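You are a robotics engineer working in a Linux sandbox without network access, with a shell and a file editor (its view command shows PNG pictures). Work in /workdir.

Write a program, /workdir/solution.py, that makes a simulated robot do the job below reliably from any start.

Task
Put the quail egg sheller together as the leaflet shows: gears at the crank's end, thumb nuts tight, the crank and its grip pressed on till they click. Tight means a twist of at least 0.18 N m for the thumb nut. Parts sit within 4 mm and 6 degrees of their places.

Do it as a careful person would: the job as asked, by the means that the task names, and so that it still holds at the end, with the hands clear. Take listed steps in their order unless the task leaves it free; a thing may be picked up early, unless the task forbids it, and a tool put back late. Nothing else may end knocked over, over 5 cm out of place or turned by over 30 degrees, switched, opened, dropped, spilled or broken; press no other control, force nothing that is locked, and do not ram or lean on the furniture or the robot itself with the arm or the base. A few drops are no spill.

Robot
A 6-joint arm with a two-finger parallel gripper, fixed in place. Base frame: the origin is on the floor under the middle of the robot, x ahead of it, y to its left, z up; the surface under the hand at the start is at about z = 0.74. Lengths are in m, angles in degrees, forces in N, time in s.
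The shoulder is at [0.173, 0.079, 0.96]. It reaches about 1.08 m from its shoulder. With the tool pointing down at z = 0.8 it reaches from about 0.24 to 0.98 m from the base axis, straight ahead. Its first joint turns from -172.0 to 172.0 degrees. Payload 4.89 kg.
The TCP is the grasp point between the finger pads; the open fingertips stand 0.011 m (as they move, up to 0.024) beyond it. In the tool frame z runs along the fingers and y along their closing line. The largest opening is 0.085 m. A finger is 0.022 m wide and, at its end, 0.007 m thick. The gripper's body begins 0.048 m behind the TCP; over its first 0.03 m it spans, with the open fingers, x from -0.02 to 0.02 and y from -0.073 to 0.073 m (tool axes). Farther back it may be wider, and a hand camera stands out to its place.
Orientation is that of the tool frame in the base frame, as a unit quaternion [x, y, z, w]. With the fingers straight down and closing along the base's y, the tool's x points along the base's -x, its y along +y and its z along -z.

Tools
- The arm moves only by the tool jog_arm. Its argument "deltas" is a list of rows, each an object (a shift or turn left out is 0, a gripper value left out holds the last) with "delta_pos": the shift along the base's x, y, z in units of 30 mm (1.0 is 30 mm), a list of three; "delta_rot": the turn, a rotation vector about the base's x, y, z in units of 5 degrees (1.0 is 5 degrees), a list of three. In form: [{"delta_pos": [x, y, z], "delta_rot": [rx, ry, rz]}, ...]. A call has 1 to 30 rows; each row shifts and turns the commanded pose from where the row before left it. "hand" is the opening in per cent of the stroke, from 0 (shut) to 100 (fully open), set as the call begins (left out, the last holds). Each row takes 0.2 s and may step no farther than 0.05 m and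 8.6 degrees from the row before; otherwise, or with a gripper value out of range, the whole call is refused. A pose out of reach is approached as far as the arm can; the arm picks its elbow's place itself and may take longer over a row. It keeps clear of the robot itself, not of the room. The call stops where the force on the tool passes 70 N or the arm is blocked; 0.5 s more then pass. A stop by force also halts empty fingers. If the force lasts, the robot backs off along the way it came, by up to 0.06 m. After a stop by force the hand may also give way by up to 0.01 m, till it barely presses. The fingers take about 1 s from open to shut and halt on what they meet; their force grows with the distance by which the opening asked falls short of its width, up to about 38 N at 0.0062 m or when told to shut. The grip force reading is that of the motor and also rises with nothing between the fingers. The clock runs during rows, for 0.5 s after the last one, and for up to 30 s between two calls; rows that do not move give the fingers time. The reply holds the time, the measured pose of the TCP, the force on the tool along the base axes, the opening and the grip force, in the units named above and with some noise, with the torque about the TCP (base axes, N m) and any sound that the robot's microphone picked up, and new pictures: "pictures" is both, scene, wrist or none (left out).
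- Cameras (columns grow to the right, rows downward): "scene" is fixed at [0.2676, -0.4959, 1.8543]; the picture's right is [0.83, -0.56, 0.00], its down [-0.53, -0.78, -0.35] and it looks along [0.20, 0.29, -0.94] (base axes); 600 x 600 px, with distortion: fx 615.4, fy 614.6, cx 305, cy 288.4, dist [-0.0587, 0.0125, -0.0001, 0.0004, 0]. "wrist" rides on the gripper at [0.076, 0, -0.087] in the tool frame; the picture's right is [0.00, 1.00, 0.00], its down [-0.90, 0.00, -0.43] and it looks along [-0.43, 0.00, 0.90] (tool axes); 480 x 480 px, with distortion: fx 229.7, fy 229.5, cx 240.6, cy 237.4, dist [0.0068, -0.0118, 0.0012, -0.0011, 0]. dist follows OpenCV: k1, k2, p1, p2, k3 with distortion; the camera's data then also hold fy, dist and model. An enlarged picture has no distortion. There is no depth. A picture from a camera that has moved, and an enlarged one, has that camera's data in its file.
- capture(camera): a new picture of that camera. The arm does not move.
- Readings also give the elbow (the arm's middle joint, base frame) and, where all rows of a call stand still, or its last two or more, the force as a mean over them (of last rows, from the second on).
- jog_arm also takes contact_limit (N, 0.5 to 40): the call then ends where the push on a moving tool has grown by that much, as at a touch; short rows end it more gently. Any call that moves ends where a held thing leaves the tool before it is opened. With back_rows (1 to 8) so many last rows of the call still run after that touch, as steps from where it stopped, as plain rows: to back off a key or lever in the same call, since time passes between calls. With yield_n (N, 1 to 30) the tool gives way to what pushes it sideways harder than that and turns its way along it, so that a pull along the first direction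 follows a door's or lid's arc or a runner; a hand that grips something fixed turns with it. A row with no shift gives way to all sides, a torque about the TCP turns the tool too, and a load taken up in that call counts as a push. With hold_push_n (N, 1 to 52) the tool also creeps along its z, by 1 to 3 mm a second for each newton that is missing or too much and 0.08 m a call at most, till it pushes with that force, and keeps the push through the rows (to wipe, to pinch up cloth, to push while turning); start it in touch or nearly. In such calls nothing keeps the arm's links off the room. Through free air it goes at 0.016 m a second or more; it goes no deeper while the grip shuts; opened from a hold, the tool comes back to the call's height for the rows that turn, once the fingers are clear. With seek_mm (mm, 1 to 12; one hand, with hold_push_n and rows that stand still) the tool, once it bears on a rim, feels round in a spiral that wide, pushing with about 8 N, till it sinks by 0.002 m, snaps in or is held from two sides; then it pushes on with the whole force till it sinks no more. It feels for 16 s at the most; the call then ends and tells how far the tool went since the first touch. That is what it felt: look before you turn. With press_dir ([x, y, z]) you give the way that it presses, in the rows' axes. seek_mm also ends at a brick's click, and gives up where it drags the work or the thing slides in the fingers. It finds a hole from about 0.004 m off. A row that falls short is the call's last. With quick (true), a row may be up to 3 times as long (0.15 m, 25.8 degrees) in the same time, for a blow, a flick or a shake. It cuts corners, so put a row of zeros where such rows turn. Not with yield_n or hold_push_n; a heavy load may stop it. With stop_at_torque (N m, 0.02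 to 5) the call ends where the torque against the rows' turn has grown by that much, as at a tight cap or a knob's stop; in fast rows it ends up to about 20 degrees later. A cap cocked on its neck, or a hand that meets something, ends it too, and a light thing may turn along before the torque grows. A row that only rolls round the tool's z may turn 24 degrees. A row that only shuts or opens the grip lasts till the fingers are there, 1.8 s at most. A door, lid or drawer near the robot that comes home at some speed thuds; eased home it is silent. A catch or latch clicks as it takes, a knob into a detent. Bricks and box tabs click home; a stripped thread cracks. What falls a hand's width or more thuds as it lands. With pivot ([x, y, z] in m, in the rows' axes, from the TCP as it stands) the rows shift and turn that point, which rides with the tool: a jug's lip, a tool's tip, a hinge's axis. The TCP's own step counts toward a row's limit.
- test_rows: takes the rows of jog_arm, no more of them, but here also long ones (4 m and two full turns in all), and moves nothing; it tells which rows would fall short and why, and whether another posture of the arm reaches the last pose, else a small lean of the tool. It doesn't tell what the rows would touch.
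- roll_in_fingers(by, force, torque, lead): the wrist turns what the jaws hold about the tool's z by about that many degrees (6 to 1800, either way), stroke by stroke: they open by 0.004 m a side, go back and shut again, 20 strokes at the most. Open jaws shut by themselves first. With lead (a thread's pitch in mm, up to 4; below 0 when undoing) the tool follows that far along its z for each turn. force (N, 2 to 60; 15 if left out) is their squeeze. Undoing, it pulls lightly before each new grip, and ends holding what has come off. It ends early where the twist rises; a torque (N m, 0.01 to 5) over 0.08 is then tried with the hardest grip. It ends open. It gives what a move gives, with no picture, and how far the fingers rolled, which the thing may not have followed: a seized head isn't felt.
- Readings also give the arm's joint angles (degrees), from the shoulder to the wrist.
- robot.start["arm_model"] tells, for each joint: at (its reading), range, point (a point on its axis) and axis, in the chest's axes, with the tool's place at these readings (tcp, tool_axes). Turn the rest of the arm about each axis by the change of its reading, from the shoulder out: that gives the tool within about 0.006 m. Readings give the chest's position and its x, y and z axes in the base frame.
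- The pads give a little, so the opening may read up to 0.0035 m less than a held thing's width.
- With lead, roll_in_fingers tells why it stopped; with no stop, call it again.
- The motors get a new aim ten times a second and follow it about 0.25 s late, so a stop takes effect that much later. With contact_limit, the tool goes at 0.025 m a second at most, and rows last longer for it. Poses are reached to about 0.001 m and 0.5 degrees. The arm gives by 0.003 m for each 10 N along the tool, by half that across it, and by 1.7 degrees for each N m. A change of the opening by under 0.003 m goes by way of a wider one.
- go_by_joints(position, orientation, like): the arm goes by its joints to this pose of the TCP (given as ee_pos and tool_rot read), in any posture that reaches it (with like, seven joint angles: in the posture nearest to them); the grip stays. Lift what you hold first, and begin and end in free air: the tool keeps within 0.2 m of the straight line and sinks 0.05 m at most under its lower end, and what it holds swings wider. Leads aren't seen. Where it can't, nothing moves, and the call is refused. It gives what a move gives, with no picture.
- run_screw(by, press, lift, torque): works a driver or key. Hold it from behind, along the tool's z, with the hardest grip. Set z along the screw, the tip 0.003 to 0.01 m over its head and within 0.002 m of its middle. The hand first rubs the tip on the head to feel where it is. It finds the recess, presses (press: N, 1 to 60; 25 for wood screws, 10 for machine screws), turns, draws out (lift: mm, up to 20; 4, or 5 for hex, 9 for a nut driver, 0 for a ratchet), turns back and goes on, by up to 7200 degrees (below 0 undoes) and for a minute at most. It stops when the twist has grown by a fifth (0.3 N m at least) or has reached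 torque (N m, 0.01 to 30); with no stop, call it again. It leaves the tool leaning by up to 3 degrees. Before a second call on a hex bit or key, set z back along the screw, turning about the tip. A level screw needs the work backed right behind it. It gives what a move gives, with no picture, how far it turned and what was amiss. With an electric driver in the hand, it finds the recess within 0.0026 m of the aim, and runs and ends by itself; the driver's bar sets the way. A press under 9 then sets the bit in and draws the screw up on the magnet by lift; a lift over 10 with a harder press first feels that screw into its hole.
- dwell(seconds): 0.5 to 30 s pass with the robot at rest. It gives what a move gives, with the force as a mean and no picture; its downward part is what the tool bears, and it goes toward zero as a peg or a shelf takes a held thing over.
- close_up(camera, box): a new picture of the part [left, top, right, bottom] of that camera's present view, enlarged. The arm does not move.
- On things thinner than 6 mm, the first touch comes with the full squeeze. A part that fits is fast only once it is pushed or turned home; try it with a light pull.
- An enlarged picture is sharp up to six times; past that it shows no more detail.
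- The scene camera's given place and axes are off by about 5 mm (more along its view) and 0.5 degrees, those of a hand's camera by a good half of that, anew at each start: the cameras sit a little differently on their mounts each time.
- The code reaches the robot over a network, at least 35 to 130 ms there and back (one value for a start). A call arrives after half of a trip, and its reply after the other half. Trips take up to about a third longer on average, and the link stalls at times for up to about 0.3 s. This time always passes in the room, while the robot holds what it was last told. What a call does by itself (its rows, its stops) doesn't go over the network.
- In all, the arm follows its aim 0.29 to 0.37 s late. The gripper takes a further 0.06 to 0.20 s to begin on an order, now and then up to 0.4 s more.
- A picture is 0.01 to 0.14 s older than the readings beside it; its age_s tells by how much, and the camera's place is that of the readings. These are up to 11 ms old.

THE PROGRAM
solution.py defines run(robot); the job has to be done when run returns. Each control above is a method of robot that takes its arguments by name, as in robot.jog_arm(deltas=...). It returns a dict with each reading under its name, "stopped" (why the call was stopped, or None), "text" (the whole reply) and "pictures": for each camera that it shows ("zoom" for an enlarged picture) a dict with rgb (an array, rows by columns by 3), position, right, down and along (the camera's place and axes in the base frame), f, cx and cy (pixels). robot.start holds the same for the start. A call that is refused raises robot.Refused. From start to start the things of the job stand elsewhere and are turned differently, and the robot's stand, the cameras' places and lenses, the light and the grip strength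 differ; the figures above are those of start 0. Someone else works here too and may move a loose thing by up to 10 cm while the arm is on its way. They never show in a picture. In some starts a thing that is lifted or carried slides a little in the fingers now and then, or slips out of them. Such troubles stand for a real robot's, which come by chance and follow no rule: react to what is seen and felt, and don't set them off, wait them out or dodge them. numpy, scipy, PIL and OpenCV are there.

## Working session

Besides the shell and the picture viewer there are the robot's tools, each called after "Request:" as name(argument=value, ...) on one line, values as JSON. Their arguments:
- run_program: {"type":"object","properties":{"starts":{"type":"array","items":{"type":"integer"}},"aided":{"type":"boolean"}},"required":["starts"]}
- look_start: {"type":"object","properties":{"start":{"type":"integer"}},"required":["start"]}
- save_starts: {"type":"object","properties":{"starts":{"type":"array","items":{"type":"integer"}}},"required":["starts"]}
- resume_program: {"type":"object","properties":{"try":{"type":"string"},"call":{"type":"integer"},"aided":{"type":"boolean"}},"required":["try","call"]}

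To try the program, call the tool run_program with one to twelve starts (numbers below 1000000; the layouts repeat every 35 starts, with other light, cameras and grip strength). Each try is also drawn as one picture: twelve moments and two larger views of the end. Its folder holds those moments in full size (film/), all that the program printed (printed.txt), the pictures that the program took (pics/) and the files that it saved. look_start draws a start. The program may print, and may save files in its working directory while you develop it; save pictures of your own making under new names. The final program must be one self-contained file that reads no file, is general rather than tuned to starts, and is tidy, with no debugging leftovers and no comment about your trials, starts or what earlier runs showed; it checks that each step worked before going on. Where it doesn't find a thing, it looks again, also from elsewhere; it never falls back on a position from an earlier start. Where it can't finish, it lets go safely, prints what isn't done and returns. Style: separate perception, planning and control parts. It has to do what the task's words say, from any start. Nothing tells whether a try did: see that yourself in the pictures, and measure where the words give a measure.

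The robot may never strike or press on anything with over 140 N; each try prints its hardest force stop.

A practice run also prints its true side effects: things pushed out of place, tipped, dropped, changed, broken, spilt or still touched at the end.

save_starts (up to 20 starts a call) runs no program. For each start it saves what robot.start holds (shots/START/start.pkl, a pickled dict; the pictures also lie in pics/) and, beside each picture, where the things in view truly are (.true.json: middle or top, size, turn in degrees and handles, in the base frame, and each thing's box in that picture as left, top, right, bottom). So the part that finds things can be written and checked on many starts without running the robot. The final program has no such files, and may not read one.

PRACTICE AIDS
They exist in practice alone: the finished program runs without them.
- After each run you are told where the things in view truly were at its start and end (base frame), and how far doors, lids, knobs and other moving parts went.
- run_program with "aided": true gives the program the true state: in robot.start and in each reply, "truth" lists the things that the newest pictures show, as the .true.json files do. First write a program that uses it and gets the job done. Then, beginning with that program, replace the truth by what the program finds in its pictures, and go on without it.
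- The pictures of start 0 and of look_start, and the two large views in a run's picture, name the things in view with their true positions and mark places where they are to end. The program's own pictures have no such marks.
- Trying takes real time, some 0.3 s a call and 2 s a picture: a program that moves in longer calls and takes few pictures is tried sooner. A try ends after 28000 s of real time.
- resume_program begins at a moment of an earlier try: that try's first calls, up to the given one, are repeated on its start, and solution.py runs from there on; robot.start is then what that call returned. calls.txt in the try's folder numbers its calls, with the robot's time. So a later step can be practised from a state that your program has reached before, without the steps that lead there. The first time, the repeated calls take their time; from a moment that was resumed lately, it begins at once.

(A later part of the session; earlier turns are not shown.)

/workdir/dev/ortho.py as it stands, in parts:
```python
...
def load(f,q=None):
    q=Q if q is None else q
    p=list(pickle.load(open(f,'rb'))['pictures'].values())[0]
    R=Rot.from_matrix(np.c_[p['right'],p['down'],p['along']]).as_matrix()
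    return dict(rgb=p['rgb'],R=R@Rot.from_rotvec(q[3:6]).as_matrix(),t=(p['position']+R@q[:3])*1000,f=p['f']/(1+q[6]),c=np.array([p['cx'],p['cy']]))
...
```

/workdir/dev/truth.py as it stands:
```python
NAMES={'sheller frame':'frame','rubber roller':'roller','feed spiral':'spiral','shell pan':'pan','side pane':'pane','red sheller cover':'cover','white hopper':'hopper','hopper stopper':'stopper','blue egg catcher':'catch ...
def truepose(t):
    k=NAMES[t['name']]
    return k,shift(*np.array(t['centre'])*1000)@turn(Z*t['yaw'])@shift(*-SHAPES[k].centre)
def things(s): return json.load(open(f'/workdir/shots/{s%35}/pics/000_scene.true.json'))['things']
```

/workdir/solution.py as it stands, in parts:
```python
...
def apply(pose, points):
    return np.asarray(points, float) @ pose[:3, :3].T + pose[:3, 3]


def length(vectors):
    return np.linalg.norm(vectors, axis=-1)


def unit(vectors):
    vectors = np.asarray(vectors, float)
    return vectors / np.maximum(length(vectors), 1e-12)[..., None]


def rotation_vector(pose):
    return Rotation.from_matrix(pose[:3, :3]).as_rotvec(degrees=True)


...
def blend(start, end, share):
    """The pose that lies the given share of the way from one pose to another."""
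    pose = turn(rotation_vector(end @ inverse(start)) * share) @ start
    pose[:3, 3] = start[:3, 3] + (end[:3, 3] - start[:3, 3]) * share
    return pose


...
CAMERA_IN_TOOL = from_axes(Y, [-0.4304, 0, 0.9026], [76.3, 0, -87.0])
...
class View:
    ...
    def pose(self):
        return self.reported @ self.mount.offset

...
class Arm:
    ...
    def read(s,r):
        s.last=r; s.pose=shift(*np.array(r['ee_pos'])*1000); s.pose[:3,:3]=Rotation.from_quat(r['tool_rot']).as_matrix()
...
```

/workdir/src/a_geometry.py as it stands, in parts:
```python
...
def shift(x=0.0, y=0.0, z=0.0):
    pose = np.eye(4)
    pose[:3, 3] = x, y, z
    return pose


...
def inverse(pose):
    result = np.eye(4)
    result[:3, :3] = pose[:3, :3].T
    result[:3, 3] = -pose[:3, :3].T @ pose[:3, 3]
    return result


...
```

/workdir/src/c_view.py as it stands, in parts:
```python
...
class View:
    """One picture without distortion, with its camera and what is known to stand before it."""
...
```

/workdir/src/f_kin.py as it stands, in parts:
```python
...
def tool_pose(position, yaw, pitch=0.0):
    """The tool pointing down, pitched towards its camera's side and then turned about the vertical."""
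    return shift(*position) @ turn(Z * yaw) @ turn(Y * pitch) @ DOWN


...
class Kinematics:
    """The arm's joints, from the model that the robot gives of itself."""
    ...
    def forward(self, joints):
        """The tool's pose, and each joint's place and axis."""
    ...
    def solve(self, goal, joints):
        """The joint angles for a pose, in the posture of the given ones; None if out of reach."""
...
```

View /workdir/start0/pics/000_scene.png

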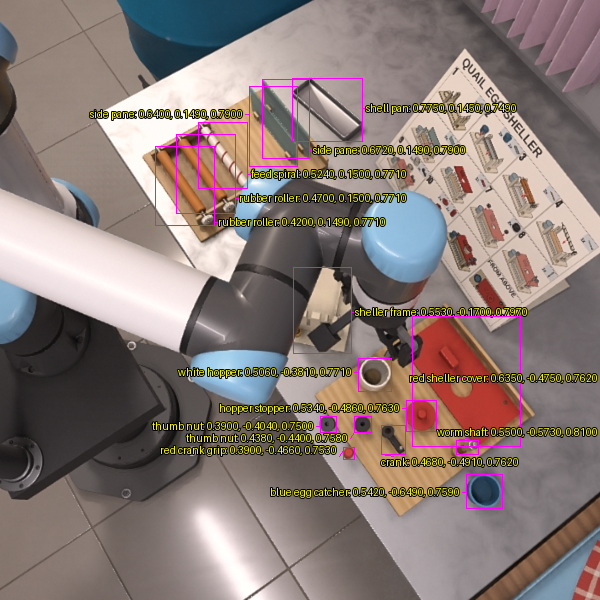

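View /workdir/tmp/leaf.png

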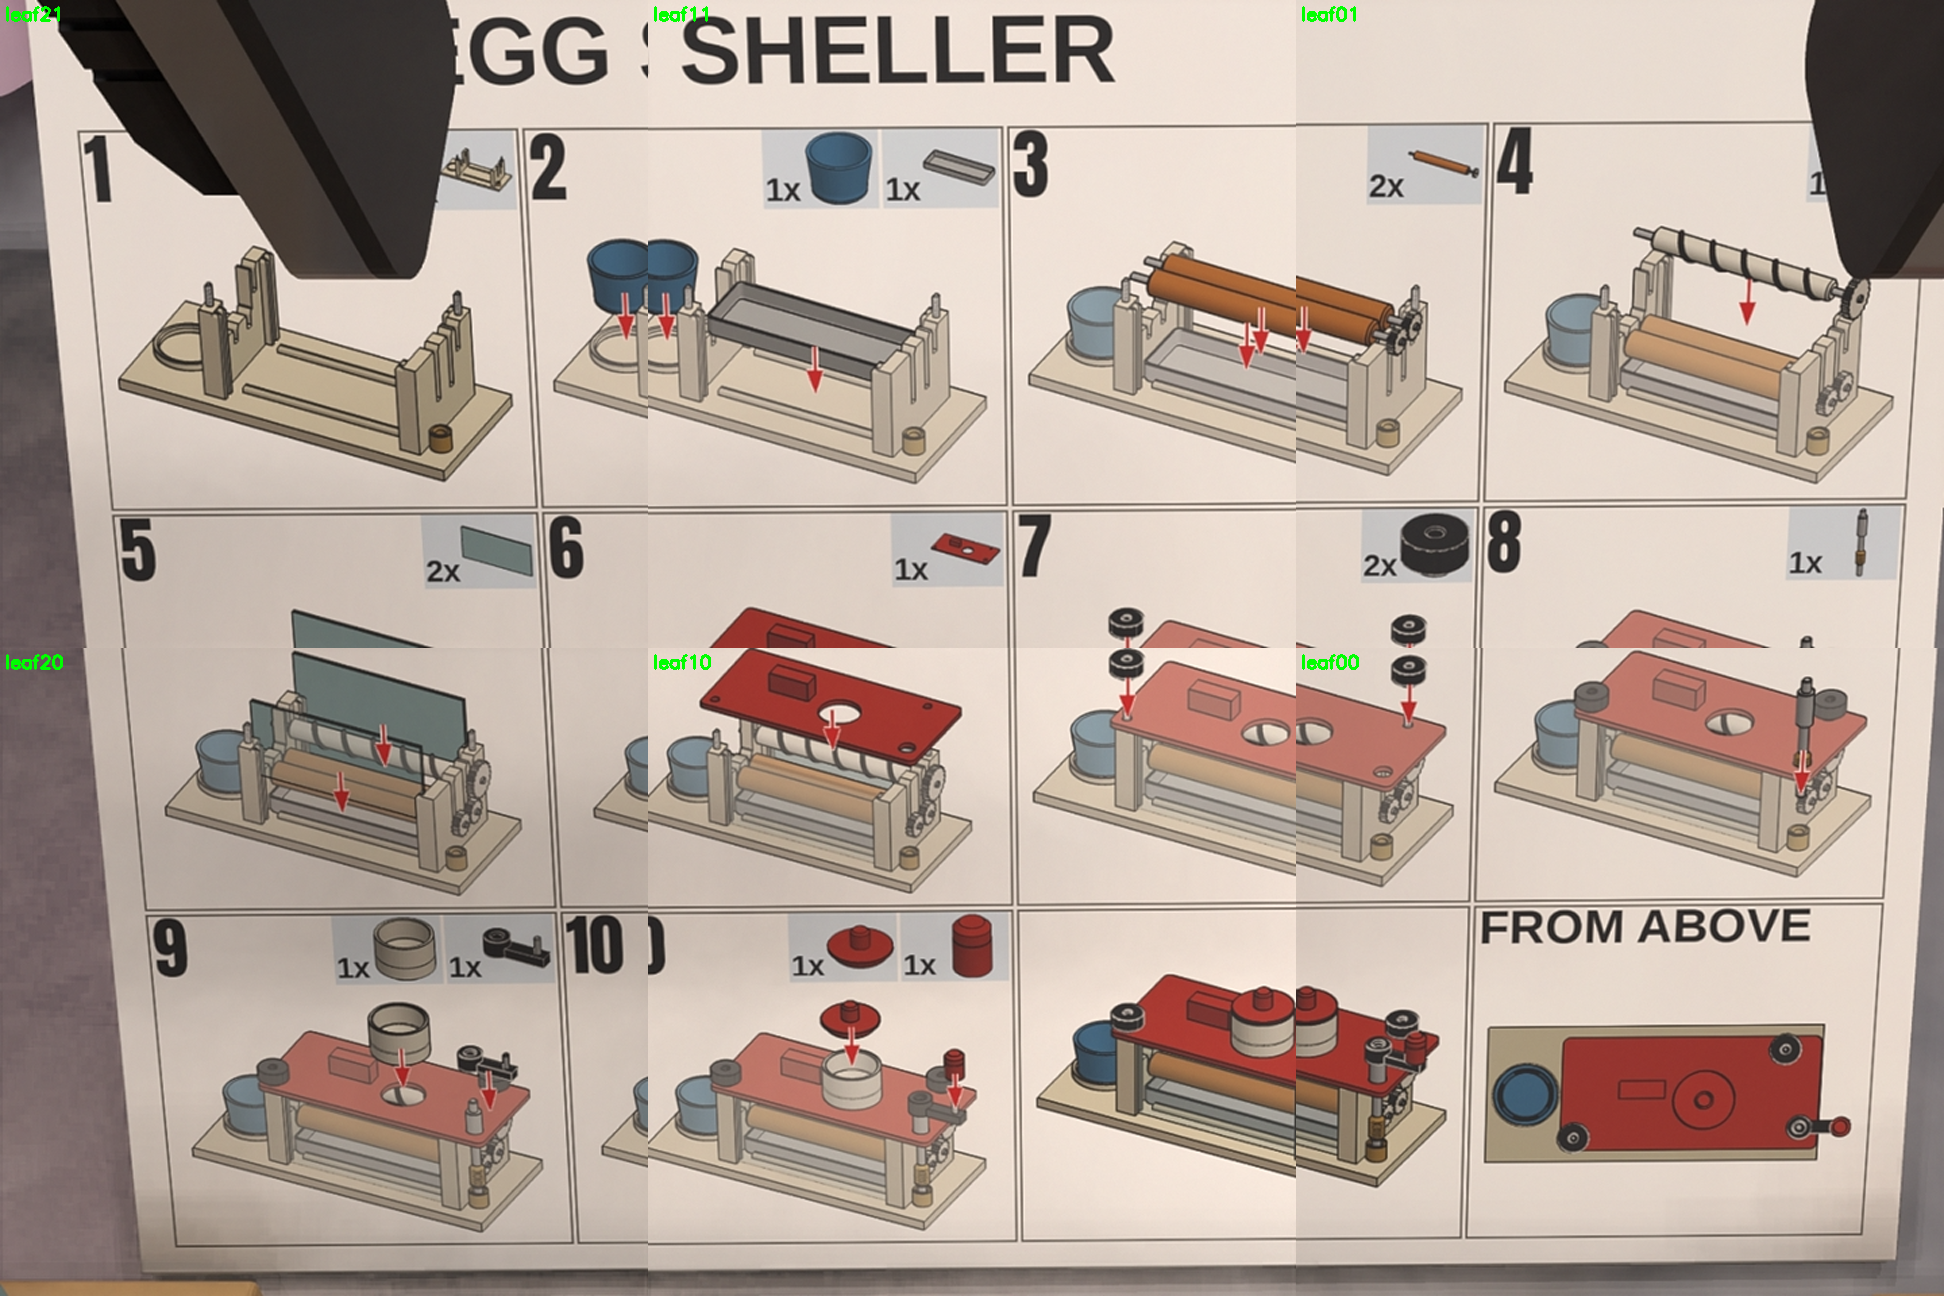

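```bash
cd /workdir && df -h . /tmp | cat; free -m; python - <<'E'
exec(open('dev/lib.py').read()); exec(open('dev/truth.py').read())
import collections
S=collections.defaultdict(set)
for s in range(35):
    for t in things(s): S[t['name']].add(tuple(t['size']))
    st=pickle.load(open(f'shots/{s}/start.pkl','rb'))
    if s<6: print(s,len(things(s)),st['ee_pos'],st['chest position'],st['joint angles'],[t['foot_top_z'] for t in things(s) if t['name']=='sheller frame'])
print(dict(S))
print(st.keys()); print(st['arm_model'])
K=Kinematics(st); j=np.array(st['joint angles'])[K.moving]; print(K.forward(j)); print(st['ee_pos'])
t=time.time(); print(K.solve(tool_pose([600,200,760],90,30),j),time.time()-t)
for s in range(8):
    st=pickle.load(open(f'shots/{s}/start.pkl','rb')); p=st['pictures']['wrist']
    T=shift(*np.array(st['ee_pos'])*1000); T[:3,:3]=Rotation.from_quat(st['tool_rot']).as_matrix()
    C=inverse(T)@View(p).reported; print(C[:3,3],C[:3,2],{k:v for k,v in p.items() if k in('f','cx','cy')})
print(p.keys())
r=pickle.load(open('data/sv0/sv00.pkl','rb')); print({k:v for k,v in r['pictures']['zoom'].items() if k!='rgb'})
E
```

```text
Filesystem      Size  Used Avail Use% Mounted on
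/dev/vda        252G  1.8G   80G   3% /
/dev/vda        252G  1.8G   80G   3% /
               total        used        free      shared  buff/cache   available
Mem:            3984         311        3670          13         222        3673
Swap:              0           0           0
0 16 [0.4752, -0.3582, 1.0822] [0.0001, -0.0001, 0.9599] [-55.0, 6.0, 0.0, 92.6, 98.6, 90.0, -55.0] [[0.74, 0.855]]
1 16 [0.5229, 0.202, 1.0599] [-0.0002, 0.0001, 0.9599] [8.2, 0.5, 0.0, 101.7, 102.2, 90.0, 8.2] [[0.74, 0.855]]
2 16 [0.403, -0.2652, 1.078] [-0.0002, -0.0001, 0.9599] [-55.7, -10.2, 0.0, 108.7, 98.5, 90.0, -55.8] [[0.74, 0.855]]
3 16 [0.4415, -0.112, 1.0211] [-0.0001, 0.0, 0.9599] [-36.1, -13.9, 0.0, 120.1, 106.2, 90.0, -36.1] [[0.74, 0.855]]
4 16 [0.4374, 0.19, 1.0676] [0.0, -0.0, 0.9601] [8.2, -11.6, 0.0, 111.4, 99.8, 90.0, 8.2] [[0.74, 0.855]]
5 16 [0.6131, 0.0307, 1.0376] [0.0001, 0.0002, 0.9601] [-10.8, 8.0, 0.0, 97.0, 105.0, 90.0, -10.9] [[0.74, 0.855]]
{'sheller frame': {(0.29, 0.124, 0.115)}, 'rubber roller': {(0.208, 0.022, 0.022)}, 'feed spiral': {(0.208, 0.033, 0.033)}, 'shell pan': {(0.164, 0.058, 0.018)}, 'side pane': {(0.166, 0.003, 0.08)}, 'red sheller cover': {(0.223, 0.103, 0.025)}, 'white hopper': {(0.054, 0.054, 0.042)}, 'hopper stopper': {(0.054, 0.054, 0.026)}, 'blue egg catcher': {(0.054, 0.055, 0.038)}, 'worm shaft': {(0.014, 0.014, 0.12)}, 'thumb nut': {(0.028, 0.027, 0.017)}, 'crank': {(0.055, 0.021, 0.025)}, 'red crank grip': {(0.018, 0.018, 0.027)}}
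dict_keys(['stopped', 'text', 'clock', 'ee_pos', 'tool_rot', 'contact_force', 'torque', 'finger_gap', 'gripper_force', 'joint angles', 'elbow', 'chest position', 'chest axes', 'pictures', 'arm_model'])
{'at': [-49.18, 6.71, 0.0, 98.85, 105.57, 90.0, -49.18], 'range': [[-170.0, 170.0], [-95.0, 112.0], [0.0, 0.0], [2.0, 164.0], [-66.0, 273.0], [-170.0, 170.0], [-175.0, 175.0]], 'point': [[0.06, 0.0, 0.0], [0.1644, 0.0902, 0.0], [0.1644, 0.0902, 0.0], [0.0978, -0.033, 0.4221], [0.3446, -0.3188, 0.3169], [0.4407, -0.2358, 0.3169], [0.5061, -0.3114, 0.2169]], 'axis': [[0.0, 0.0, 1.0], [0.7567, 0.6537, 0.0], [0.0, 0.0, 0.0], [0.7567, 0.6537, 0.0], [-0.7567, -0.6537, 0.0], [-0.6537, 0.7567, 0.0], [0.0, 0.0, -1.0]], 'slides': [False, False, False, False, False, False, False], 'tcp': [0.5061, -0.3114, 0.0749], 'tool_axes': [[-1.0, 0.0, 0.0], [0.0, 1.0, 0.0], [0.0, 0.0, -1.0]]}
(array([[  -1.  ,    0.  ,   -0.  ,  505.77],
       [  -0.  ,    1.  ,    0.  , -311.31],
       [   0.  ,    0.  ,   -1.  , 1034.53],
       [   0.  ,    0.  ,    0.  ,    1.  ]]), array([[  59.9 ,    0.1 ,  959.9 ],
       [ 164.33,   90.26,  959.9 ],
       [  97.64,  -32.86, 1382.01],
       [ 344.29, -318.69, 1276.55],
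       [ 440.42, -235.72, 1276.55],
       [ 505.78, -311.33, 1176.53]]), array([[ 0.  ,  0.  ,  1.  ],
       [ 0.76,  0.65,  0.  ],
       [ 0.76,  0.65, -0.  ],
       [-0.76, -0.65,  0.  ],
       [-0.65,  0.76,  0.  ],
       [-0.  ,  0.  , -1.  ]]))
[0.5061, -0.3116, 1.0349]
[ 18.4   38.9  101.75 130.32 118.32 -68.99] 0.002254009246826172
[ 76.3  -0.3 -87.3] [-0.43 -0.    0.9 ] {'f': 229.7, 'cx': 240.6, 'cy': 237.4}
[ 76.5  -0.3 -87. ] [-0.43 -0.    0.9 ] {'f': 229.7, 'cx': 240.6, 'cy': 237.4}
[ 76.3    0.15 -87.1 ] [-0.43 -0.    0.9 ] {'f': 229.7, 'cx': 240.6, 'cy': 237.4}
[ 76.4   0.2 -86.9] [-0.43  0.    0.9 ] {'f': 229.7, 'cx': 240.6, 'cy': 237.4}
[ 76.2  -0.2 -87.2] [-0.43 -0.    0.9 ] {'f': 229.7, 'cx': 240.6, 'cy': 237.4}
[ 76.1  -0.1 -86.9] [-0.43  0.    0.9 ] {'f': 229.7, 'cx': 240.6, 'cy': 237.4}
[ 76.1   0.1 -86.9] [-0.43  0.    0.9 ] {'f': 229.7, 'cx': 240.6, 'cy': 237.4}
[ 76.7  -0.2 -86.8] [-0.43  0.    0.9 ] {'f': 229.7, 'cx': 240.6, 'cy': 237.4}
dict_keys(['position', 'right', 'down', 'along', 'f', 'cx', 'cy', 'fy', 'dist', 'model', 'age_s', 'rgb'])
{'position': array([0.5 , 0.16, 1.32]), 'right': array([-0.,  1., -0.]), 'down': array([0.9 , 0.  , 0.43]), 'along': array([ 0.43, -0.  , -0.9 ]), 'f': 387.9, 'cx': 428.5, 'cy': 424.8, 'age_s': 0.041}
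```

```bash
cd /workdir && cat > tmp/collect.py <<'E'

import pickle,time
NAMES={'sheller frame':'frame','rubber roller':'roller','feed spiral':'spiral','shell pan':'pan','side pane':'pane','red sheller cover':'cover','white hopper':'hopper','hopper stopper':'stopper','blue egg catcher':'catcher','worm shaft':'shaft','thumb nut':'nut','crank':'crank','red crank grip':'grip'}
class Arm:
    def __init__(s,robot):
        s.r=robot; s.read(robot.start); s.aim=s.pose.copy()
    def read(s,r):
        s.last=r; s.pose=shift(*np.array(r['ee_pos'])*1000); s.pose[:3,:3]=Rotation.from_quat(r['tool_rot']).as_matrix()
    def send(s,poses,**kw):
        rows=[]
        for p in poses:
            rows.append({'delta_pos':list((p[:3,3]-s.aim[:3,3])/30),'delta_rot':list(rotation_vector(p@inverse(s.aim))/5)}); s.aim=p
        for i in range(0,len(rows),30): s.read(s.r.jog_arm(deltas=rows[i:i+30],**kw))
        if s.last['stopped']: print(s.last['stopped']); s.aim=s.pose.copy()
    def line(s,T,step=45,rs=8,hold=1,**kw):
        n=max(1,int(np.ceil(max(length(T[:3,3]-s.aim[:3,3])/step,length(rotation_vector(T@inverse(s.aim)))/rs))))
        s.send([blend(s.aim,T,(i+1)/n) for i in range(n)]+[T]*hold,**kw)
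def run(robot):
    a=Arm(robot); out={}; seen={}
    def shot(n,box):
        r=robot.close_up(camera='wrist',box=[float(b) for b in box]); p=dict(r['pictures']['zoom']); p['rgb']=cv2.imencode('.png',p['rgb'])[1]
        out[n]=dict(picture=p,tool=a.pose,gap=a.last['finger_gap']*1000,truth=r.get('truth'))
        for t in r.get('truth') or []: seen[(t['name'],tuple(t['centre']))]=t
    def zoom(n,target,size):
        l=apply(inverse(a.pose@CAMERA_IN_TOOL),target); h=np.clip(229.7*size/2/l[2],40,240); u,v=np.clip(l[:2]/l[2]*229.7+(240.6,237.4),h,480-h)
        shot(n,[u-h,v-h,u+h,v+h])
    for i,y in enumerate((-520,-180,160)):
        a.line(tool_pose([576,y,1233],0)); shot(f'sv{i}0',[0,0,270,270]); shot(f'sv{i}1',[210,0,480,270])
    things=sorted(seen.values(),key=lambda t:-t['centre'][1])
    for k,t in enumerate(things):
        n=NAMES[t['name']]; c=np.array(t['centre'])*1000
        if n=='frame':
            for i,(yaw,pitch) in enumerate(((-90,0),(0,20),(0,-25),(90,0))):
                R=tool_pose([0,0,0],yaw,pitch); C=R@CAMERA_IN_TOOL; d=unit(C[:3,2]-0.3*C[:3,1])
                a.line(shift(*(c-330*d-C[:3,3]))@R); zoom(f'{k}frame{i}',c,340)
        else:
            for i,dy in enumerate((100,-100)):
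                a.line(tool_pose([min(c[0]+30+dy*.2,740),c[1]+dy,960],0)); zoom(f'{k}{n}{i}',c,max(t['size'])*1000+70)
    pickle.dump(out,open('views.pkl','wb')); print(len(things),a.last['clock'])
E
cat src/*.py tmp/collect.py > solution.py
```

```text
(no output)
```

Request:
run_program(starts=[35], aided=true)

```text
start 35: the program ran to its end; ended at 84 s after 77 calls; force stops 0; side effects: none; picture: runs/009_start35/film.png
truly, at the start (base frame, m): sheller frame middle [0.553, -0.17, 0.797], turned -137.0 degrees; rubber roller middle [0.42, 0.149, 0.771], turned -90.0 degrees; rubber roller middle [0.47, 0.15, 0.771], turned -90.0 degrees; feed spiral middle [0.524, 0.15, 0.771], turned -90.0 degrees; shell pan middle [0.775, 0.145, 0.749], turned 99.0 degrees; side pane middle [0.64, 0.149, 0.79], turned -90.0 degrees; side pane middle [0.672, 0.149, 0.79], turned -90.0 degrees; red sheller cover middle [0.635, -0.475, 0.762], turned -90.0 degrees; white hopper middle [0.506, -0.381, 0.771], turned 110.0 degrees; hopper stopper middle [0.534, -0.486, 0.763], turned 77.0 degrees; blue egg catcher middle [0.542, -0.649, 0.759], turned 16.0 degrees; worm shaft middle [0.55, -0.573, 0.81], turned -90.0 degrees; thumb nut middle [0.39, -0.404, 0.75], turned -25.0 degrees; thumb nut middle [0.438, -0.44, 0.758], turned -90.0 degrees; crank middle [0.468, -0.491, 0.762], turned -90.0 degrees; red crank grip middle [0.39, -0.466, 0.753], turned 94.0 degrees
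truly, at the end (base frame, m): sheller frame middle [0.553, -0.17, 0.797], turned -137.0 degrees; rubber roller middle [0.42, 0.149, 0.771], turned -90.0 degrees; rubber roller middle [0.47, 0.15, 0.771], turned -90.0 degrees; feed spiral middle [0.524, 0.15, 0.771], turned -90.0 degrees; shell pan middle [0.775, 0.145, 0.749], turned 99.0 degrees; side pane middle [0.64, 0.149, 0.79], turned -90.0 degrees; side pane middle [0.672, 0.149, 0.79], turned -90.0 degrees; red sheller cover middle [0.635, -0.475, 0.762], turned -90.0 degrees; white hopper middle [0.506, -0.381, 0.771], turned 110.0 degrees; hopper stopper middle [0.534, -0.486, 0.763], turned 77.0 degrees; blue egg catcher middle [0.542, -0.649, 0.759], turned 16.0 degrees; worm shaft middle [0.55, -0.573, 0.81], turned -90.0 degrees; thumb nut middle [0.438, -0.44, 0.758], turned -90.0 degrees; crank middle [0.468, -0.491, 0.762], turned -90.0 degrees; red crank grip middle [0.39, -0.466, 0.753], turned 94.0 degrees; red tea towel middle [0.553, -0.946, 0.762], its own corners [[0.419, -0.884, 0.759], [0.449, -0.965, 0.746], [0.699, -0.977, 0.747], [0.656, -0.829, 0.746]], 38% lying open
16 84.2
```

Request:
run_program(starts=[36,37,38,49,51,52,53,56,58,60,68], aided=true)

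```text
start 36: the program ran to its end; ended at 87 s after 77 calls; force stops 0; side effects: none; picture: runs/010_start36/film.png
truly, at the start (base frame, m): sheller frame middle [0.629, -0.133, 0.797], turned -93.0 degrees; rubber roller middle [0.441, -0.101, 0.751], turned -76.0 degrees; rubber roller middle [0.527, 0.181, 0.771], turned -90.0 degrees; feed spiral middle [0.581, 0.181, 0.771], turned -90.0 degrees; shell pan middle [0.644, 0.18, 0.759], turned -90.0 degrees; side pane middle [0.697, 0.18, 0.79], turned -90.0 degrees; side pane middle [0.729, 0.18, 0.79], turned -90.0 degrees; red sheller cover middle [0.685, -0.425, 0.762], turned -90.0 degrees; white hopper middle [0.583, -0.463, 0.771], turned 21.0 degrees; hopper stopper middle [0.489, -0.61, 0.753], turned -164.0 degrees; blue egg catcher middle [0.454, -0.444, 0.769], turned -13.0 degrees; worm shaft middle [0.6, -0.523, 0.81], turned -90.0 degrees; thumb nut middle [0.5, -0.354, 0.758], turned 121.0 degrees; thumb nut middle [0.417, -0.387, 0.748], turned 21.0 degrees; crank middle [0.518, -0.441, 0.762], turned -90.0 degrees; red crank grip middle [0.413, -0.53, 0.753], turned -89.0 degrees
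truly, at the end (base frame, m): sheller frame middle [0.629, -0.133, 0.797], turned -93.0 degrees; rubber roller middle [0.441, -0.101, 0.751], turned -76.0 degrees; rubber roller middle [0.527, 0.181, 0.771], turned -90.0 degrees; feed spiral middle [0.581, 0.181, 0.771], turned -90.0 degrees; shell pan middle [0.644, 0.18, 0.759], turned -90.0 degrees; side pane middle [0.697, 0.18, 0.79], turned -90.0 degrees; side pane middle [0.729, 0.18, 0.79], turned -90.0 degrees; red sheller cover middle [0.685, -0.425, 0.762], turned -90.0 degrees; white hopper middle [0.583, -0.463, 0.771], turned 21.0 degrees; hopper stopper middle [0.489, -0.61, 0.753], turned -164.0 degrees; blue egg catcher middle [0.454, -0.444, 0.769], turned -13.0 degrees; worm shaft middle [0.6, -0.523, 0.81], turned -90.0 degrees; thumb nut middle [0.5, -0.354, 0.758], turned 121.0 degrees; crank middle [0.518, -0.441, 0.762], turned -90.0 degrees; red crank grip middle [0.413, -0.53, 0.753], turned -89.0 degrees; red tea towel middle [0.603, -0.896, 0.762], its own corners [[0.469, -0.834, 0.759], [0.499, -0.915, 0.746], [0.749, -0.927, 0.747], [0.706, -0.779, 0.746]], 38% lying open
16 86.6

start 37: the program ran to its end; ended at 89 s after 77 calls; force stops 0; side effects: none; picture: runs/010_start37/film.png
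truly, at the start (base frame, m): sheller frame middle [0.528, -0.069, 0.797], turned -90.0 degrees; rubber roller middle [0.37, 0.242, 0.771], turned -93.0 degrees; rubber roller middle [0.42, 0.24, 0.771], turned -93.0 degrees; feed spiral middle [0.713, 0.262, 0.753], turned 96.0 degrees; shell pan middle [0.537, 0.233, 0.759], turned -93.0 degrees; side pane middle [0.59, 0.23, 0.79], turned -93.0 degrees; side pane middle [0.622, 0.229, 0.79], turned -93.0 degrees; red sheller cover middle [0.585, -0.375, 0.762], turned -90.0 degrees; white hopper middle [0.332, -0.466, 0.766], turned 100.0 degrees; hopper stopper middle [0.376, -0.561, 0.753], turned -57.0 degrees; blue egg catcher middle [0.334, -0.135, 0.759], turned -55.0 degrees; worm shaft middle [0.5, -0.473, 0.81], turned -90.0 degrees; thumb nut middle [0.402, -0.185, 0.748], turned -75.0 degrees; thumb nut middle [0.334, -0.341, 0.753], turned 84.0 degrees; crank middle [0.418, -0.391, 0.762], turned -90.0 degrees; red crank grip middle [0.324, -0.393, 0.753], turned -116.0 degrees
truly, at the end (base frame, m): sheller frame middle [0.528, -0.069, 0.797], turned -90.0 degrees; rubber roller middle [0.37, 0.242, 0.771], turned -93.0 degrees; rubber roller middle [0.42, 0.24, 0.771], turned -93.0 degrees; feed spiral middle [0.713, 0.262, 0.753], turned 96.0 degrees; shell pan middle [0.537, 0.233, 0.759], turned -93.0 degrees; side pane middle [0.59, 0.23, 0.79], turned -93.0 degrees; side pane middle [0.622, 0.229, 0.79], turned -93.0 degrees; red sheller cover middle [0.585, -0.375, 0.762], turned -90.0 degrees; white hopper middle [0.332, -0.466, 0.766], turned 100.0 degrees; hopper stopper middle [0.376, -0.561, 0.753], turned -57.0 degrees; worm shaft middle [0.5, -0.473, 0.81], turned -90.0 degrees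; thumb nut middle [0.402, -0.185, 0.748], turned -75.0 degrees; thumb nut middle [0.334, -0.341, 0.753], turned 84.0 degrees; crank middle [0.418, -0.391, 0.762], turned -90.0 degrees; red crank grip middle [0.324, -0.393, 0.753], turned -116.0 degrees; red tea towel middle [0.503, -0.846, 0.762], its own corners [[0.369, -0.784, 0.759], [0.399, -0.865, 0.746], [0.649, -0.877, 0.747], [0.606, -0.729, 0.746]], 38% lying open
16 88.7

start 38: the program ran to its end; ended at 90 s after 77 calls; force stops 0; side effects: none; picture: runs/010_start38/film.png
truly, at the start (base frame, m): sheller frame middle [0.606, -0.129, 0.797], turned -12.0 degrees; rubber roller middle [0.483, 0.135, 0.771], turned -91.0 degrees; rubber roller middle [0.43, 0.173, 0.751], turned -86.0 degrees; feed spiral middle [0.587, 0.133, 0.771], turned -91.0 degrees; shell pan middle [0.65, 0.13, 0.759], turned -91.0 degrees; side pane middle [0.703, 0.129, 0.79], turned -91.0 degrees; side pane middle [0.735, 0.129, 0.79], turned -91.0 degrees; red sheller cover middle [0.685, -0.475, 0.762], turned -90.0 degrees; white hopper middle [0.43, -0.307, 0.761], turned -93.0 degrees; hopper stopper middle [0.597, -0.296, 0.753], turned -59.0 degrees; blue egg catcher middle [0.536, -0.658, 0.759], turned -35.0 degrees; worm shaft middle [0.6, -0.573, 0.81], turned -90.0 degrees; thumb nut middle [0.516, -0.348, 0.758], turned 147.0 degrees; thumb nut middle [0.44, -0.437, 0.751], turned -40.0 degrees; crank middle [0.518, -0.491, 0.762], turned -90.0 degrees; red crank grip middle [0.427, -0.541, 0.753], turned -97.0 degrees
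truly, at the end (base frame, m): sheller frame middle [0.606, -0.129, 0.797], turned -12.0 degrees; feed spiral middle [0.587, 0.133, 0.771], turned -91.0 degrees; shell pan middle [0.65, 0.13, 0.759], turned -91.0 degrees; side pane middle [0.703, 0.129, 0.79], turned -91.0 degrees; side pane middle [0.735, 0.129, 0.79], turned -91.0 degrees; red sheller cover middle [0.685, -0.475, 0.762], turned -90.0 degrees; blue egg catcher middle [0.536, -0.658, 0.759], turned -35.0 degrees; worm shaft middle [0.6, -0.573, 0.81], turned -90.0 degrees; thumb nut middle [0.44, -0.437, 0.751], turned -40.0 degrees; crank middle [0.518, -0.491, 0.762], turned -90.0 degrees; red crank grip middle [0.427, -0.541, 0.753], turned -97.0 degrees; red tea towel middle [0.603, -0.946, 0.762], its own corners [[0.469, -0.884, 0.759], [0.499, -0.965, 0.746], [0.749, -0.977, 0.747], [0.706, -0.829, 0.746]], 38% lying open; laundry tray middle [0.66, -0.943, 0.749], turned -90.0 degrees; crank board middle [0.6, -0.475, 0.756], turned -90.0 degrees; yellow napkin middle [0.746, -0.96, 0.762], its own corners [[0.796, -0.87, 0.748], [0.751, -0.974, 0.746], [0.805, -1.038, 0.746], [0.686, -0.871, 0.748]], 26% lying open
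16 89.5

start 49: the program ran to its end; ended at 91 s after 77 calls; force stops 0; side effects: none; picture: runs/010_start49/film.png
truly, at the start (base frame, m): sheller frame middle [0.708, -0.18, 0.797], turned -88.0 degrees; rubber roller middle [0.527, 0.109, 0.771], turned -91.0 degrees; rubber roller middle [0.577, 0.108, 0.771], turned -91.0 degrees; feed spiral middle [0.511, -0.139, 0.753], turned 96.0 degrees; shell pan middle [0.694, 0.106, 0.759], turned -91.0 degrees; side pane middle [0.747, 0.105, 0.79], turned -91.0 degrees; side pane middle [0.779, 0.105, 0.79], turned -91.0 degrees; red sheller cover middle [0.735, -0.475, 0.762], turned -90.0 degrees; white hopper middle [0.521, -0.314, 0.761], turned 89.0 degrees; hopper stopper middle [0.619, -0.667, 0.753], turned -8.0 degrees; blue egg catcher middle [0.635, -0.376, 0.769], turned 4.0 degrees; worm shaft middle [0.65, -0.573, 0.81], turned -90.0 degrees; thumb nut middle [0.477, -0.37, 0.748], turned -84.0 degrees; thumb nut middle [0.473, -0.422, 0.748], turned 91.0 degrees; crank middle [0.542, -0.5, 0.762], turned 144.0 degrees; red crank grip middle [0.469, -0.551, 0.753], turned 140.0 degrees
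truly, at the end (base frame, m): sheller frame middle [0.708, -0.18, 0.797], turned -88.0 degrees; rubber roller middle [0.527, 0.109, 0.771], turned -91.0 degrees; rubber roller middle [0.577, 0.108, 0.771], turned -91.0 degrees; feed spiral middle [0.511, -0.139, 0.753], turned 96.0 degrees; shell pan middle [0.694, 0.106, 0.759], turned -91.0 degrees; side pane middle [0.747, 0.105, 0.79], turned -91.0 degrees; side pane middle [0.779, 0.105, 0.79], turned -91.0 degrees; red sheller cover middle [0.735, -0.475, 0.762], turned -90.0 degrees; white hopper middle [0.521, -0.314, 0.761], turned 89.0 degrees; hopper stopper middle [0.619, -0.667, 0.753], turned -8.0 degrees; blue egg catcher middle [0.635, -0.376, 0.769], turned 4.0 degrees; worm shaft middle [0.65, -0.573, 0.81], turned -90.0 degrees; thumb nut middle [0.477, -0.37, 0.748], turned -84.0 degrees; thumb nut middle [0.473, -0.422, 0.748], turned 91.0 degrees; crank middle [0.542, -0.5, 0.762], turned 144.0 degrees; red crank grip middle [0.469, -0.551, 0.753], turned 140.0 degrees
16 90.9

start 51: the program ran to its end; ended at 89 s after 77 calls; force stops 0; side effects: none; picture: runs/010_start51/film.png
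truly, at the start (base frame, m): sheller frame middle [0.687, -0.177, 0.797], turned -90.0 degrees; rubber roller middle [0.513, 0.138, 0.771], turned -84.0 degrees; rubber roller middle [0.562, 0.143, 0.771], turned -84.0 degrees; feed spiral middle [0.616, 0.148, 0.771], turned -84.0 degrees; shell pan middle [0.679, 0.154, 0.759], turned -84.0 degrees; side pane middle [0.732, 0.159, 0.79], turned -84.0 degrees; side pane middle [0.763, 0.163, 0.79], turned -84.0 degrees; red sheller cover middle [0.735, -0.475, 0.762], turned -90.0 degrees; white hopper middle [0.495, -0.186, 0.761], turned -155.0 degrees; hopper stopper middle [0.484, -0.303, 0.753], turned 45.0 degrees; blue egg catcher middle [0.627, -0.482, 0.769], turned -78.0 degrees; worm shaft middle [0.65, -0.573, 0.81], turned -90.0 degrees; thumb nut middle [0.569, -0.41, 0.758], turned -50.0 degrees; thumb nut middle [0.506, -0.426, 0.758], turned -19.0 degrees; crank middle [0.478, -0.494, 0.758], turned 171.0 degrees; red crank grip middle [0.459, -0.598, 0.753], turned 79.0 degrees
truly, at the end (base frame, m): sheller frame middle [0.687, -0.177, 0.797], turned -90.0 degrees; rubber roller middle [0.513, 0.138, 0.771], turned -84.0 degrees; rubber roller middle [0.562, 0.143, 0.771], turned -84.0 degrees; feed spiral middle [0.616, 0.148, 0.771], turned -84.0 degrees; shell pan middle [0.679, 0.154, 0.759], turned -84.0 degrees; side pane middle [0.732, 0.159, 0.79], turned -84.0 degrees; side pane middle [0.763, 0.163, 0.79], turned -84.0 degrees; red sheller cover middle [0.735, -0.475, 0.762], turned -90.0 degrees; white hopper middle [0.495, -0.186, 0.761], turned -155.0 degrees; hopper stopper middle [0.484, -0.303, 0.753], turned 45.0 degrees; blue egg catcher middle [0.627, -0.482, 0.769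], turned -78.0 degrees; worm shaft middle [0.65, -0.573, 0.81], turned -90.0 degrees; thumb nut middle [0.569, -0.41, 0.758], turned -50.0 degrees; thumb nut middle [0.506, -0.426, 0.758], turned -19.0 degrees; crank middle [0.478, -0.494, 0.758], turned 171.0 degrees; red crank grip middle [0.459, -0.598, 0.753], turned 79.0 degrees
16 88.3

start 52: the program ran to its end; ended at 83 s after 77 calls; force stops 0; side effects: none; picture: runs/010_start52/film.png
truly, at the start (base frame, m): sheller frame middle [0.618, -0.168, 0.797], turned -85.0 degrees; rubber roller middle [0.462, 0.162, 0.771], turned -90.0 degrees; rubber roller middle [0.512, 0.162, 0.771], turned -90.0 degrees; feed spiral middle [0.566, 0.162, 0.771], turned -90.0 degrees; shell pan middle [0.629, 0.161, 0.759], turned -90.0 degrees; side pane middle [0.682, 0.162, 0.79], turned -90.0 degrees; side pane middle [0.714, 0.162, 0.79], turned -90.0 degrees; red sheller cover middle [0.685, -0.475, 0.762], turned -90.0 degrees; white hopper middle [0.582, -0.408, 0.771], turned 9.0 degrees; hopper stopper middle [0.436, -0.553, 0.759], turned 6.0 degrees; blue egg catcher middle [0.434, -0.257, 0.759], turned -9.0 degrees; worm shaft middle [0.6, -0.573, 0.81], turned -90.0 degrees; thumb nut middle [0.423, -0.37, 0.748], turned 68.0 degrees; thumb nut middle [0.522, -0.456, 0.758], turned -100.0 degrees; crank middle [0.518, -0.579, 0.762], turned -79.0 degrees; red crank grip middle [0.425, -0.478, 0.749], turned 85.0 degrees
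truly, at the end (base frame, m): sheller frame middle [0.618, -0.168, 0.797], turned -85.0 degrees; rubber roller middle [0.462, 0.162, 0.771], turned -90.0 degrees; rubber roller middle [0.512, 0.162, 0.771], turned -90.0 degrees; feed spiral middle [0.566, 0.162, 0.771], turned -90.0 degrees; shell pan middle [0.629, 0.161, 0.759], turned -90.0 degrees; side pane middle [0.682, 0.162, 0.79], turned -90.0 degrees; side pane middle [0.714, 0.162, 0.79], turned -90.0 degrees; red sheller cover middle [0.685, -0.475, 0.762], turned -90.0 degrees; white hopper middle [0.582, -0.408, 0.771], turned 9.0 degrees; hopper stopper middle [0.436, -0.553, 0.759], turned 6.0 degrees; blue egg catcher middle [0.434, -0.257, 0.759], turned -9.0 degrees; worm shaft middle [0.6, -0.573, 0.81], turned -90.0 degrees; thumb nut middle [0.423, -0.37, 0.748], turned 68.0 degrees; thumb nut middle [0.522, -0.456, 0.758], turned -100.0 degrees; crank middle [0.518, -0.579, 0.762], turned -79.0 degrees; red crank grip middle [0.425, -0.478, 0.749], turned 85.0 degrees
16 82.9

start 53: the program ran to its end; ended at 86 s after 77 calls; force stops 0; side effects: none; picture: runs/010_start53/film.png
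truly, at the start (base frame, m): sheller frame middle [0.551, -0.229, 0.797], turned -95.0 degrees; rubber roller middle [0.51, 0.068, 0.761], turned -95.0 degrees; rubber roller middle [0.414, 0.106, 0.771], turned -96.0 degrees; feed spiral middle [0.468, 0.101, 0.771], turned -96.0 degrees; shell pan middle [0.359, -0.149, 0.749], turned -92.0 degrees; side pane middle [0.583, 0.089, 0.79], turned -96.0 degrees; side pane middle [0.615, 0.085, 0.79], turned -96.0 degrees; red sheller cover middle [0.585, -0.525, 0.762], turned -90.0 degrees; white hopper middle [0.352, -0.292, 0.761], turned 135.0 degrees; hopper stopper middle [0.475, -0.52, 0.763], turned -90.0 degrees; blue egg catcher middle [0.407, -0.67, 0.765], turned -136.0 degrees; worm shaft middle [0.5, -0.623, 0.81], turned -90.0 degrees; thumb nut middle [0.326, -0.437, 0.748], turned 2.0 degrees; thumb nut middle [0.374, -0.462, 0.758], turned 130.0 degrees; crank middle [0.418, -0.541, 0.762], turned -90.0 degrees; red crank grip middle [0.311, -0.53, 0.753], turned -167.0 degrees
truly, at the end (base frame, m): sheller frame middle [0.551, -0.229, 0.797], turned -95.0 degrees; rubber roller middle [0.51, 0.068, 0.761], turned -95.0 degrees; rubber roller middle [0.414, 0.106, 0.771], turned -96.0 degrees; feed spiral middle [0.468, 0.101, 0.771], turned -96.0 degrees; shell pan middle [0.359, -0.149, 0.749], turned -92.0 degrees; side pane middle [0.583, 0.089, 0.79], turned -96.0 degrees; side pane middle [0.615, 0.085, 0.79], turned -96.0 degrees; red sheller cover middle [0.585, -0.525, 0.762], turned -90.0 degrees; hopper stopper middle [0.475, -0.52, 0.763], turned -90.0 degrees; blue egg catcher middle [0.407, -0.67, 0.765], turned -136.0 degrees; worm shaft middle [0.5, -0.623, 0.81], turned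 -90.0 degrees; thumb nut middle [0.374, -0.462, 0.758], turned 130.0 degrees; crank middle [0.418, -0.541, 0.762], turned -90.0 degrees; red crank grip middle [0.311, -0.53, 0.753], turned -167.0 degrees; red tea towel middle [0.503, -0.996, 0.762], its own corners [[0.369, -0.934, 0.759], [0.399, -1.015, 0.746], [0.649, -1.027, 0.747], [0.606, -0.879, 0.746]], 38% lying open; crank board middle [0.5, -0.525, 0.756], turned -90.0 degrees
16 85.7

start 56: the program ran to its end; ended at 87 s after 77 calls; force stops 0; side effects: none; picture: runs/010_start56/film.png
truly, at the start (base frame, m): sheller frame middle [0.739, -0.184, 0.797], turned -92.0 degrees; rubber roller middle [0.561, 0.134, 0.771], turned -91.0 degrees; rubber roller middle [0.611, 0.133, 0.771], turned -91.0 degrees; feed spiral middle [0.665, 0.132, 0.771], turned -91.0 degrees; shell pan middle [0.728, 0.13, 0.759], turned -91.0 degrees; side pane middle [0.781, 0.129, 0.79], turned -91.0 degrees; side pane middle [0.813, 0.128, 0.79], turned -91.0 degrees; red sheller cover middle [0.785, -0.475, 0.762], turned -90.0 degrees; white hopper middle [0.681, -0.626, 0.762], turned 7.0 degrees; hopper stopper middle [0.576, -0.654, 0.753], turned 102.0 degrees; blue egg catcher middle [0.536, -0.543, 0.765], turned 174.0 degrees; worm shaft middle [0.7, -0.573, 0.81], turned -90.0 degrees; thumb nut middle [0.55, -0.27, 0.748], turned 154.0 degrees; thumb nut middle [0.588, -0.44, 0.758], turned -90.0 degrees; crank middle [0.618, -0.491, 0.762], turned -90.0 degrees; red crank grip middle [0.534, -0.468, 0.753], turned 113.0 degrees
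truly, at the end (base frame, m): sheller frame middle [0.739, -0.184, 0.797], turned -92.0 degrees; rubber roller middle [0.561, 0.134, 0.771], turned -91.0 degrees; rubber roller middle [0.611, 0.133, 0.771], turned -91.0 degrees; feed spiral middle [0.665, 0.132, 0.771], turned -91.0 degrees; shell pan middle [0.728, 0.13, 0.759], turned -91.0 degrees; side pane middle [0.781, 0.129, 0.79], turned -91.0 degrees; side pane middle [0.813, 0.128, 0.79], turned -91.0 degrees; red sheller cover middle [0.785, -0.475, 0.762], turned -90.0 degrees; white hopper middle [0.681, -0.626, 0.762], turned 7.0 degrees; hopper stopper middle [0.576, -0.654, 0.753], turned 102.0 degrees; blue egg catcher middle [0.536, -0.543, 0.765], turned 174.0 degrees; worm shaft middle [0.7, -0.573, 0.81], turned -90.0 degrees; thumb nut middle [0.55, -0.27, 0.748], turned 154.0 degrees; thumb nut middle [0.588, -0.44, 0.758], turned -90.0 degrees; crank middle [0.618, -0.491, 0.762], turned -90.0 degrees; red crank grip middle [0.534, -0.468, 0.753], turned 113.0 degrees
16 87.2

start 58: the program ran to its end; ended at 90 s after 77 calls; force stops 0; side effects: none; picture: runs/010_start58/film.png
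truly, at the start (base frame, m): sheller frame middle [0.521, -0.169, 0.797], turned -88.0 degrees; rubber roller middle [0.369, 0.166, 0.771], turned -96.0 degrees; rubber roller middle [0.419, 0.16, 0.771], turned -96.0 degrees; feed spiral middle [0.473, 0.154, 0.771], turned -96.0 degrees; shell pan middle [0.535, 0.146, 0.759], turned -96.0 degrees; side pane middle [0.588, 0.141, 0.79], turned -96.0 degrees; side pane middle [0.62, 0.137, 0.79], turned -96.0 degrees; red sheller cover middle [0.585, -0.475, 0.762], turned -90.0 degrees; white hopper middle [0.336, -0.356, 0.766], turned -29.0 degrees; hopper stopper middle [0.638, -0.294, 0.753], turned 2.0 degrees; blue egg catcher middle [0.334, -0.602, 0.765], turned 147.0 degrees; worm shaft middle [0.5, -0.573, 0.81], turned -90.0 degrees; thumb nut middle [0.34, -0.272, 0.748], turned -89.0 degrees; thumb nut middle [0.419, -0.431, 0.758], turned -86.0 degrees; crank middle [0.39, -0.486, 0.762], turned 11.0 degrees; red crank grip middle [0.336, -0.506, 0.753], turned 106.0 degrees
truly, at the end (base frame, m): sheller frame middle [0.521, -0.169, 0.797], turned -88.0 degrees; rubber roller middle [0.369, 0.166, 0.771], turned -96.0 degrees; rubber roller middle [0.419, 0.16, 0.771], turned -96.0 degrees; feed spiral middle [0.473, 0.154, 0.771], turned -96.0 degrees; shell pan middle [0.535, 0.146, 0.759], turned -96.0 degrees; side pane middle [0.588, 0.141, 0.79], turned -96.0 degrees; side pane middle [0.62, 0.137, 0.79], turned -96.0 degrees; red sheller cover middle [0.585, -0.475, 0.762], turned -90.0 degrees; white hopper middle [0.336, -0.356, 0.766], turned -29.0 degrees; hopper stopper middle [0.638, -0.294, 0.753], turned 2.0 degrees; blue egg catcher middle [0.334, -0.602, 0.765], turned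 147.0 degrees; worm shaft middle [0.5, -0.573, 0.81], turned -90.0 degrees; thumb nut middle [0.34, -0.272, 0.748], turned -89.0 degrees; thumb nut middle [0.419, -0.431, 0.758], turned -86.0 degrees; crank middle [0.39, -0.486, 0.762], turned 11.0 degrees; red crank grip middle [0.336, -0.506, 0.753], turned 106.0 degrees
16 90.1

start 60: the program ran to its end; ended at 82 s after 77 calls; force stops 0; side effects: none; picture: runs/010_start60/film.png
truly, at the start (base frame, m): sheller frame middle [0.608, -0.184, 0.797], turned 15.0 degrees; rubber roller middle [0.516, 0.092, 0.771], turned -94.0 degrees; rubber roller middle [0.566, 0.089, 0.771], turned -94.0 degrees; feed spiral middle [0.62, 0.086, 0.771], turned -94.0 degrees; shell pan middle [0.683, 0.081, 0.759], turned -94.0 degrees; side pane middle [0.736, 0.077, 0.79], turned -94.0 degrees; side pane middle [0.768, 0.075, 0.79], turned -94.0 degrees; red sheller cover middle [0.682, -0.469, 0.762], turned 92.0 degrees; white hopper middle [0.516, -0.329, 0.761], turned 92.0 degrees; hopper stopper middle [0.658, -0.703, 0.753], turned 64.0 degrees; blue egg catcher middle [0.543, -0.663, 0.766], turned -148.0 degrees; worm shaft middle [0.65, -0.623, 0.81], turned -90.0 degrees; thumb nut middle [0.576, -0.387, 0.75], turned -42.0 degrees; thumb nut middle [0.565, -0.475, 0.758], turned -179.0 degrees; crank middle [0.568, -0.541, 0.762], turned -90.0 degrees; red crank grip middle [0.489, -0.51, 0.753], turned -57.0 degrees
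truly, at the end (base frame, m): sheller frame middle [0.608, -0.184, 0.797], turned 15.0 degrees; rubber roller middle [0.516, 0.092, 0.771], turned -94.0 degrees; rubber roller middle [0.566, 0.089, 0.771], turned -94.0 degrees; feed spiral middle [0.62, 0.086, 0.771], turned -94.0 degrees; shell pan middle [0.683, 0.081, 0.759], turned -94.0 degrees; side pane middle [0.736, 0.077, 0.79], turned -94.0 degrees; side pane middle [0.768, 0.075, 0.79], turned -94.0 degrees; red sheller cover middle [0.682, -0.469, 0.762], turned 92.0 degrees; white hopper middle [0.516, -0.329, 0.761], turned 92.0 degrees; hopper stopper middle [0.658, -0.703, 0.753], turned 64.0 degrees; blue egg catcher middle [0.543, -0.663, 0.766], turned -148.0 degrees; worm shaft middle [0.65, -0.623, 0.81], turned -90.0 degrees; thumb nut middle [0.576, -0.387, 0.75], turned -42.0 degrees; thumb nut middle [0.565, -0.475, 0.758], turned -179.0 degrees; crank middle [0.568, -0.541, 0.762], turned -90.0 degrees; red crank grip middle [0.489, -0.51, 0.753], turned -57.0 degrees
16 81.5

start 68: the program ran to its end; ended at 86 s after 77 calls; force stops 0; side effects: none; picture: runs/010_start68/film.png
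truly, at the start (base frame, m): sheller frame middle [0.618, -0.164, 0.797], turned -91.0 degrees; rubber roller middle [0.4, 0.188, 0.761], turned 88.0 degrees; rubber roller middle [0.479, 0.167, 0.771], turned -92.0 degrees; feed spiral middle [0.533, 0.165, 0.771], turned -92.0 degrees; shell pan middle [0.596, 0.162, 0.759], turned -92.0 degrees; side pane middle [0.649, 0.16, 0.79], turned -92.0 degrees; side pane middle [0.681, 0.159, 0.79], turned -92.0 degrees; red sheller cover middle [0.635, -0.475, 0.762], turned -90.0 degrees; white hopper middle [0.456, -0.179, 0.761], turned 63.0 degrees; hopper stopper middle [0.455, -0.308, 0.753], turned -178.0 degrees; blue egg catcher middle [0.493, -0.663, 0.759], turned -131.0 degrees; worm shaft middle [0.55, -0.573, 0.81], turned -90.0 degrees; thumb nut middle [0.367, -0.365, 0.748], turned 106.0 degrees; thumb nut middle [0.39, -0.418, 0.75], turned 130.0 degrees; crank middle [0.447, -0.463, 0.762], turned -113.0 degrees; red crank grip middle [0.379, -0.594, 0.753], turned -126.0 degrees
truly, at the end (base frame, m): sheller frame middle [0.618, -0.164, 0.797], turned -91.0 degrees; rubber roller middle [0.4, 0.188, 0.761], turned 88.0 degrees; rubber roller middle [0.479, 0.167, 0.771], turned -92.0 degrees; feed spiral middle [0.533, 0.165, 0.771], turned -92.0 degrees; shell pan middle [0.596, 0.162, 0.759], turned -92.0 degrees; side pane middle [0.649, 0.16, 0.79], turned -92.0 degrees; side pane middle [0.681, 0.159, 0.79], turned -92.0 degrees; red sheller cover middle [0.635, -0.475, 0.762], turned -90.0 degrees; white hopper middle [0.456, -0.179, 0.761], turned 63.0 degrees; hopper stopper middle [0.455, -0.308, 0.753], turned -178.0 degrees; blue egg catcher middle [0.493, -0.663, 0.759],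 turned -131.0 degrees; worm shaft middle [0.55, -0.573, 0.81], turned -90.0 degrees; thumb nut middle [0.367, -0.365, 0.748], turned 106.0 degrees; thumb nut middle [0.39, -0.418, 0.75], turned 130.0 degrees; crank middle [0.447, -0.463, 0.762], turned -113.0 degrees; red crank grip middle [0.379, -0.594, 0.753], turned -126.0 degrees
16 86.2
```

```bash
cd /workdir; for d in runs/009_* runs/010_*; do s=${d##*start}; cp $d/views.pkl data/v$s.pkl; done; ls -la data/*.pkl
```

```text
-rw-r--r-- 1 agent agent 10277066 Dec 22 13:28 data/v35.pkl
-rw-r--r-- 1 agent agent 10843677 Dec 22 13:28 data/v36.pkl
-rw-r--r-- 1 agent agent 10421206 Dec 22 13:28 data/v37.pkl
-rw-r--r-- 1 agent agent 10584131 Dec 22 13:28 data/v38.pkl
-rw-r--r-- 1 agent agent 11110542 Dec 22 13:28 data/v49.pkl
-rw-r--r-- 1 agent agent 10927160 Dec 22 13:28 data/v51.pkl
-rw-r--r-- 1 agent agent 10364033 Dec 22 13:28 data/v52.pkl
-rw-r--r-- 1 agent agent 10881990 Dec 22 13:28 data/v53.pkl
-rw-r--r-- 1 agent agent 10375424 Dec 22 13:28 data/v56.pkl
-rw-r--r-- 1 agent agent 10375144 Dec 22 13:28 data/v58.pkl
-rw-r--r-- 1 agent agent 10571803 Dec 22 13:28 data/v60.pkl
-rw-r--r-- 1 agent agent 10737992 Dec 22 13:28 data/v68.pkl
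```

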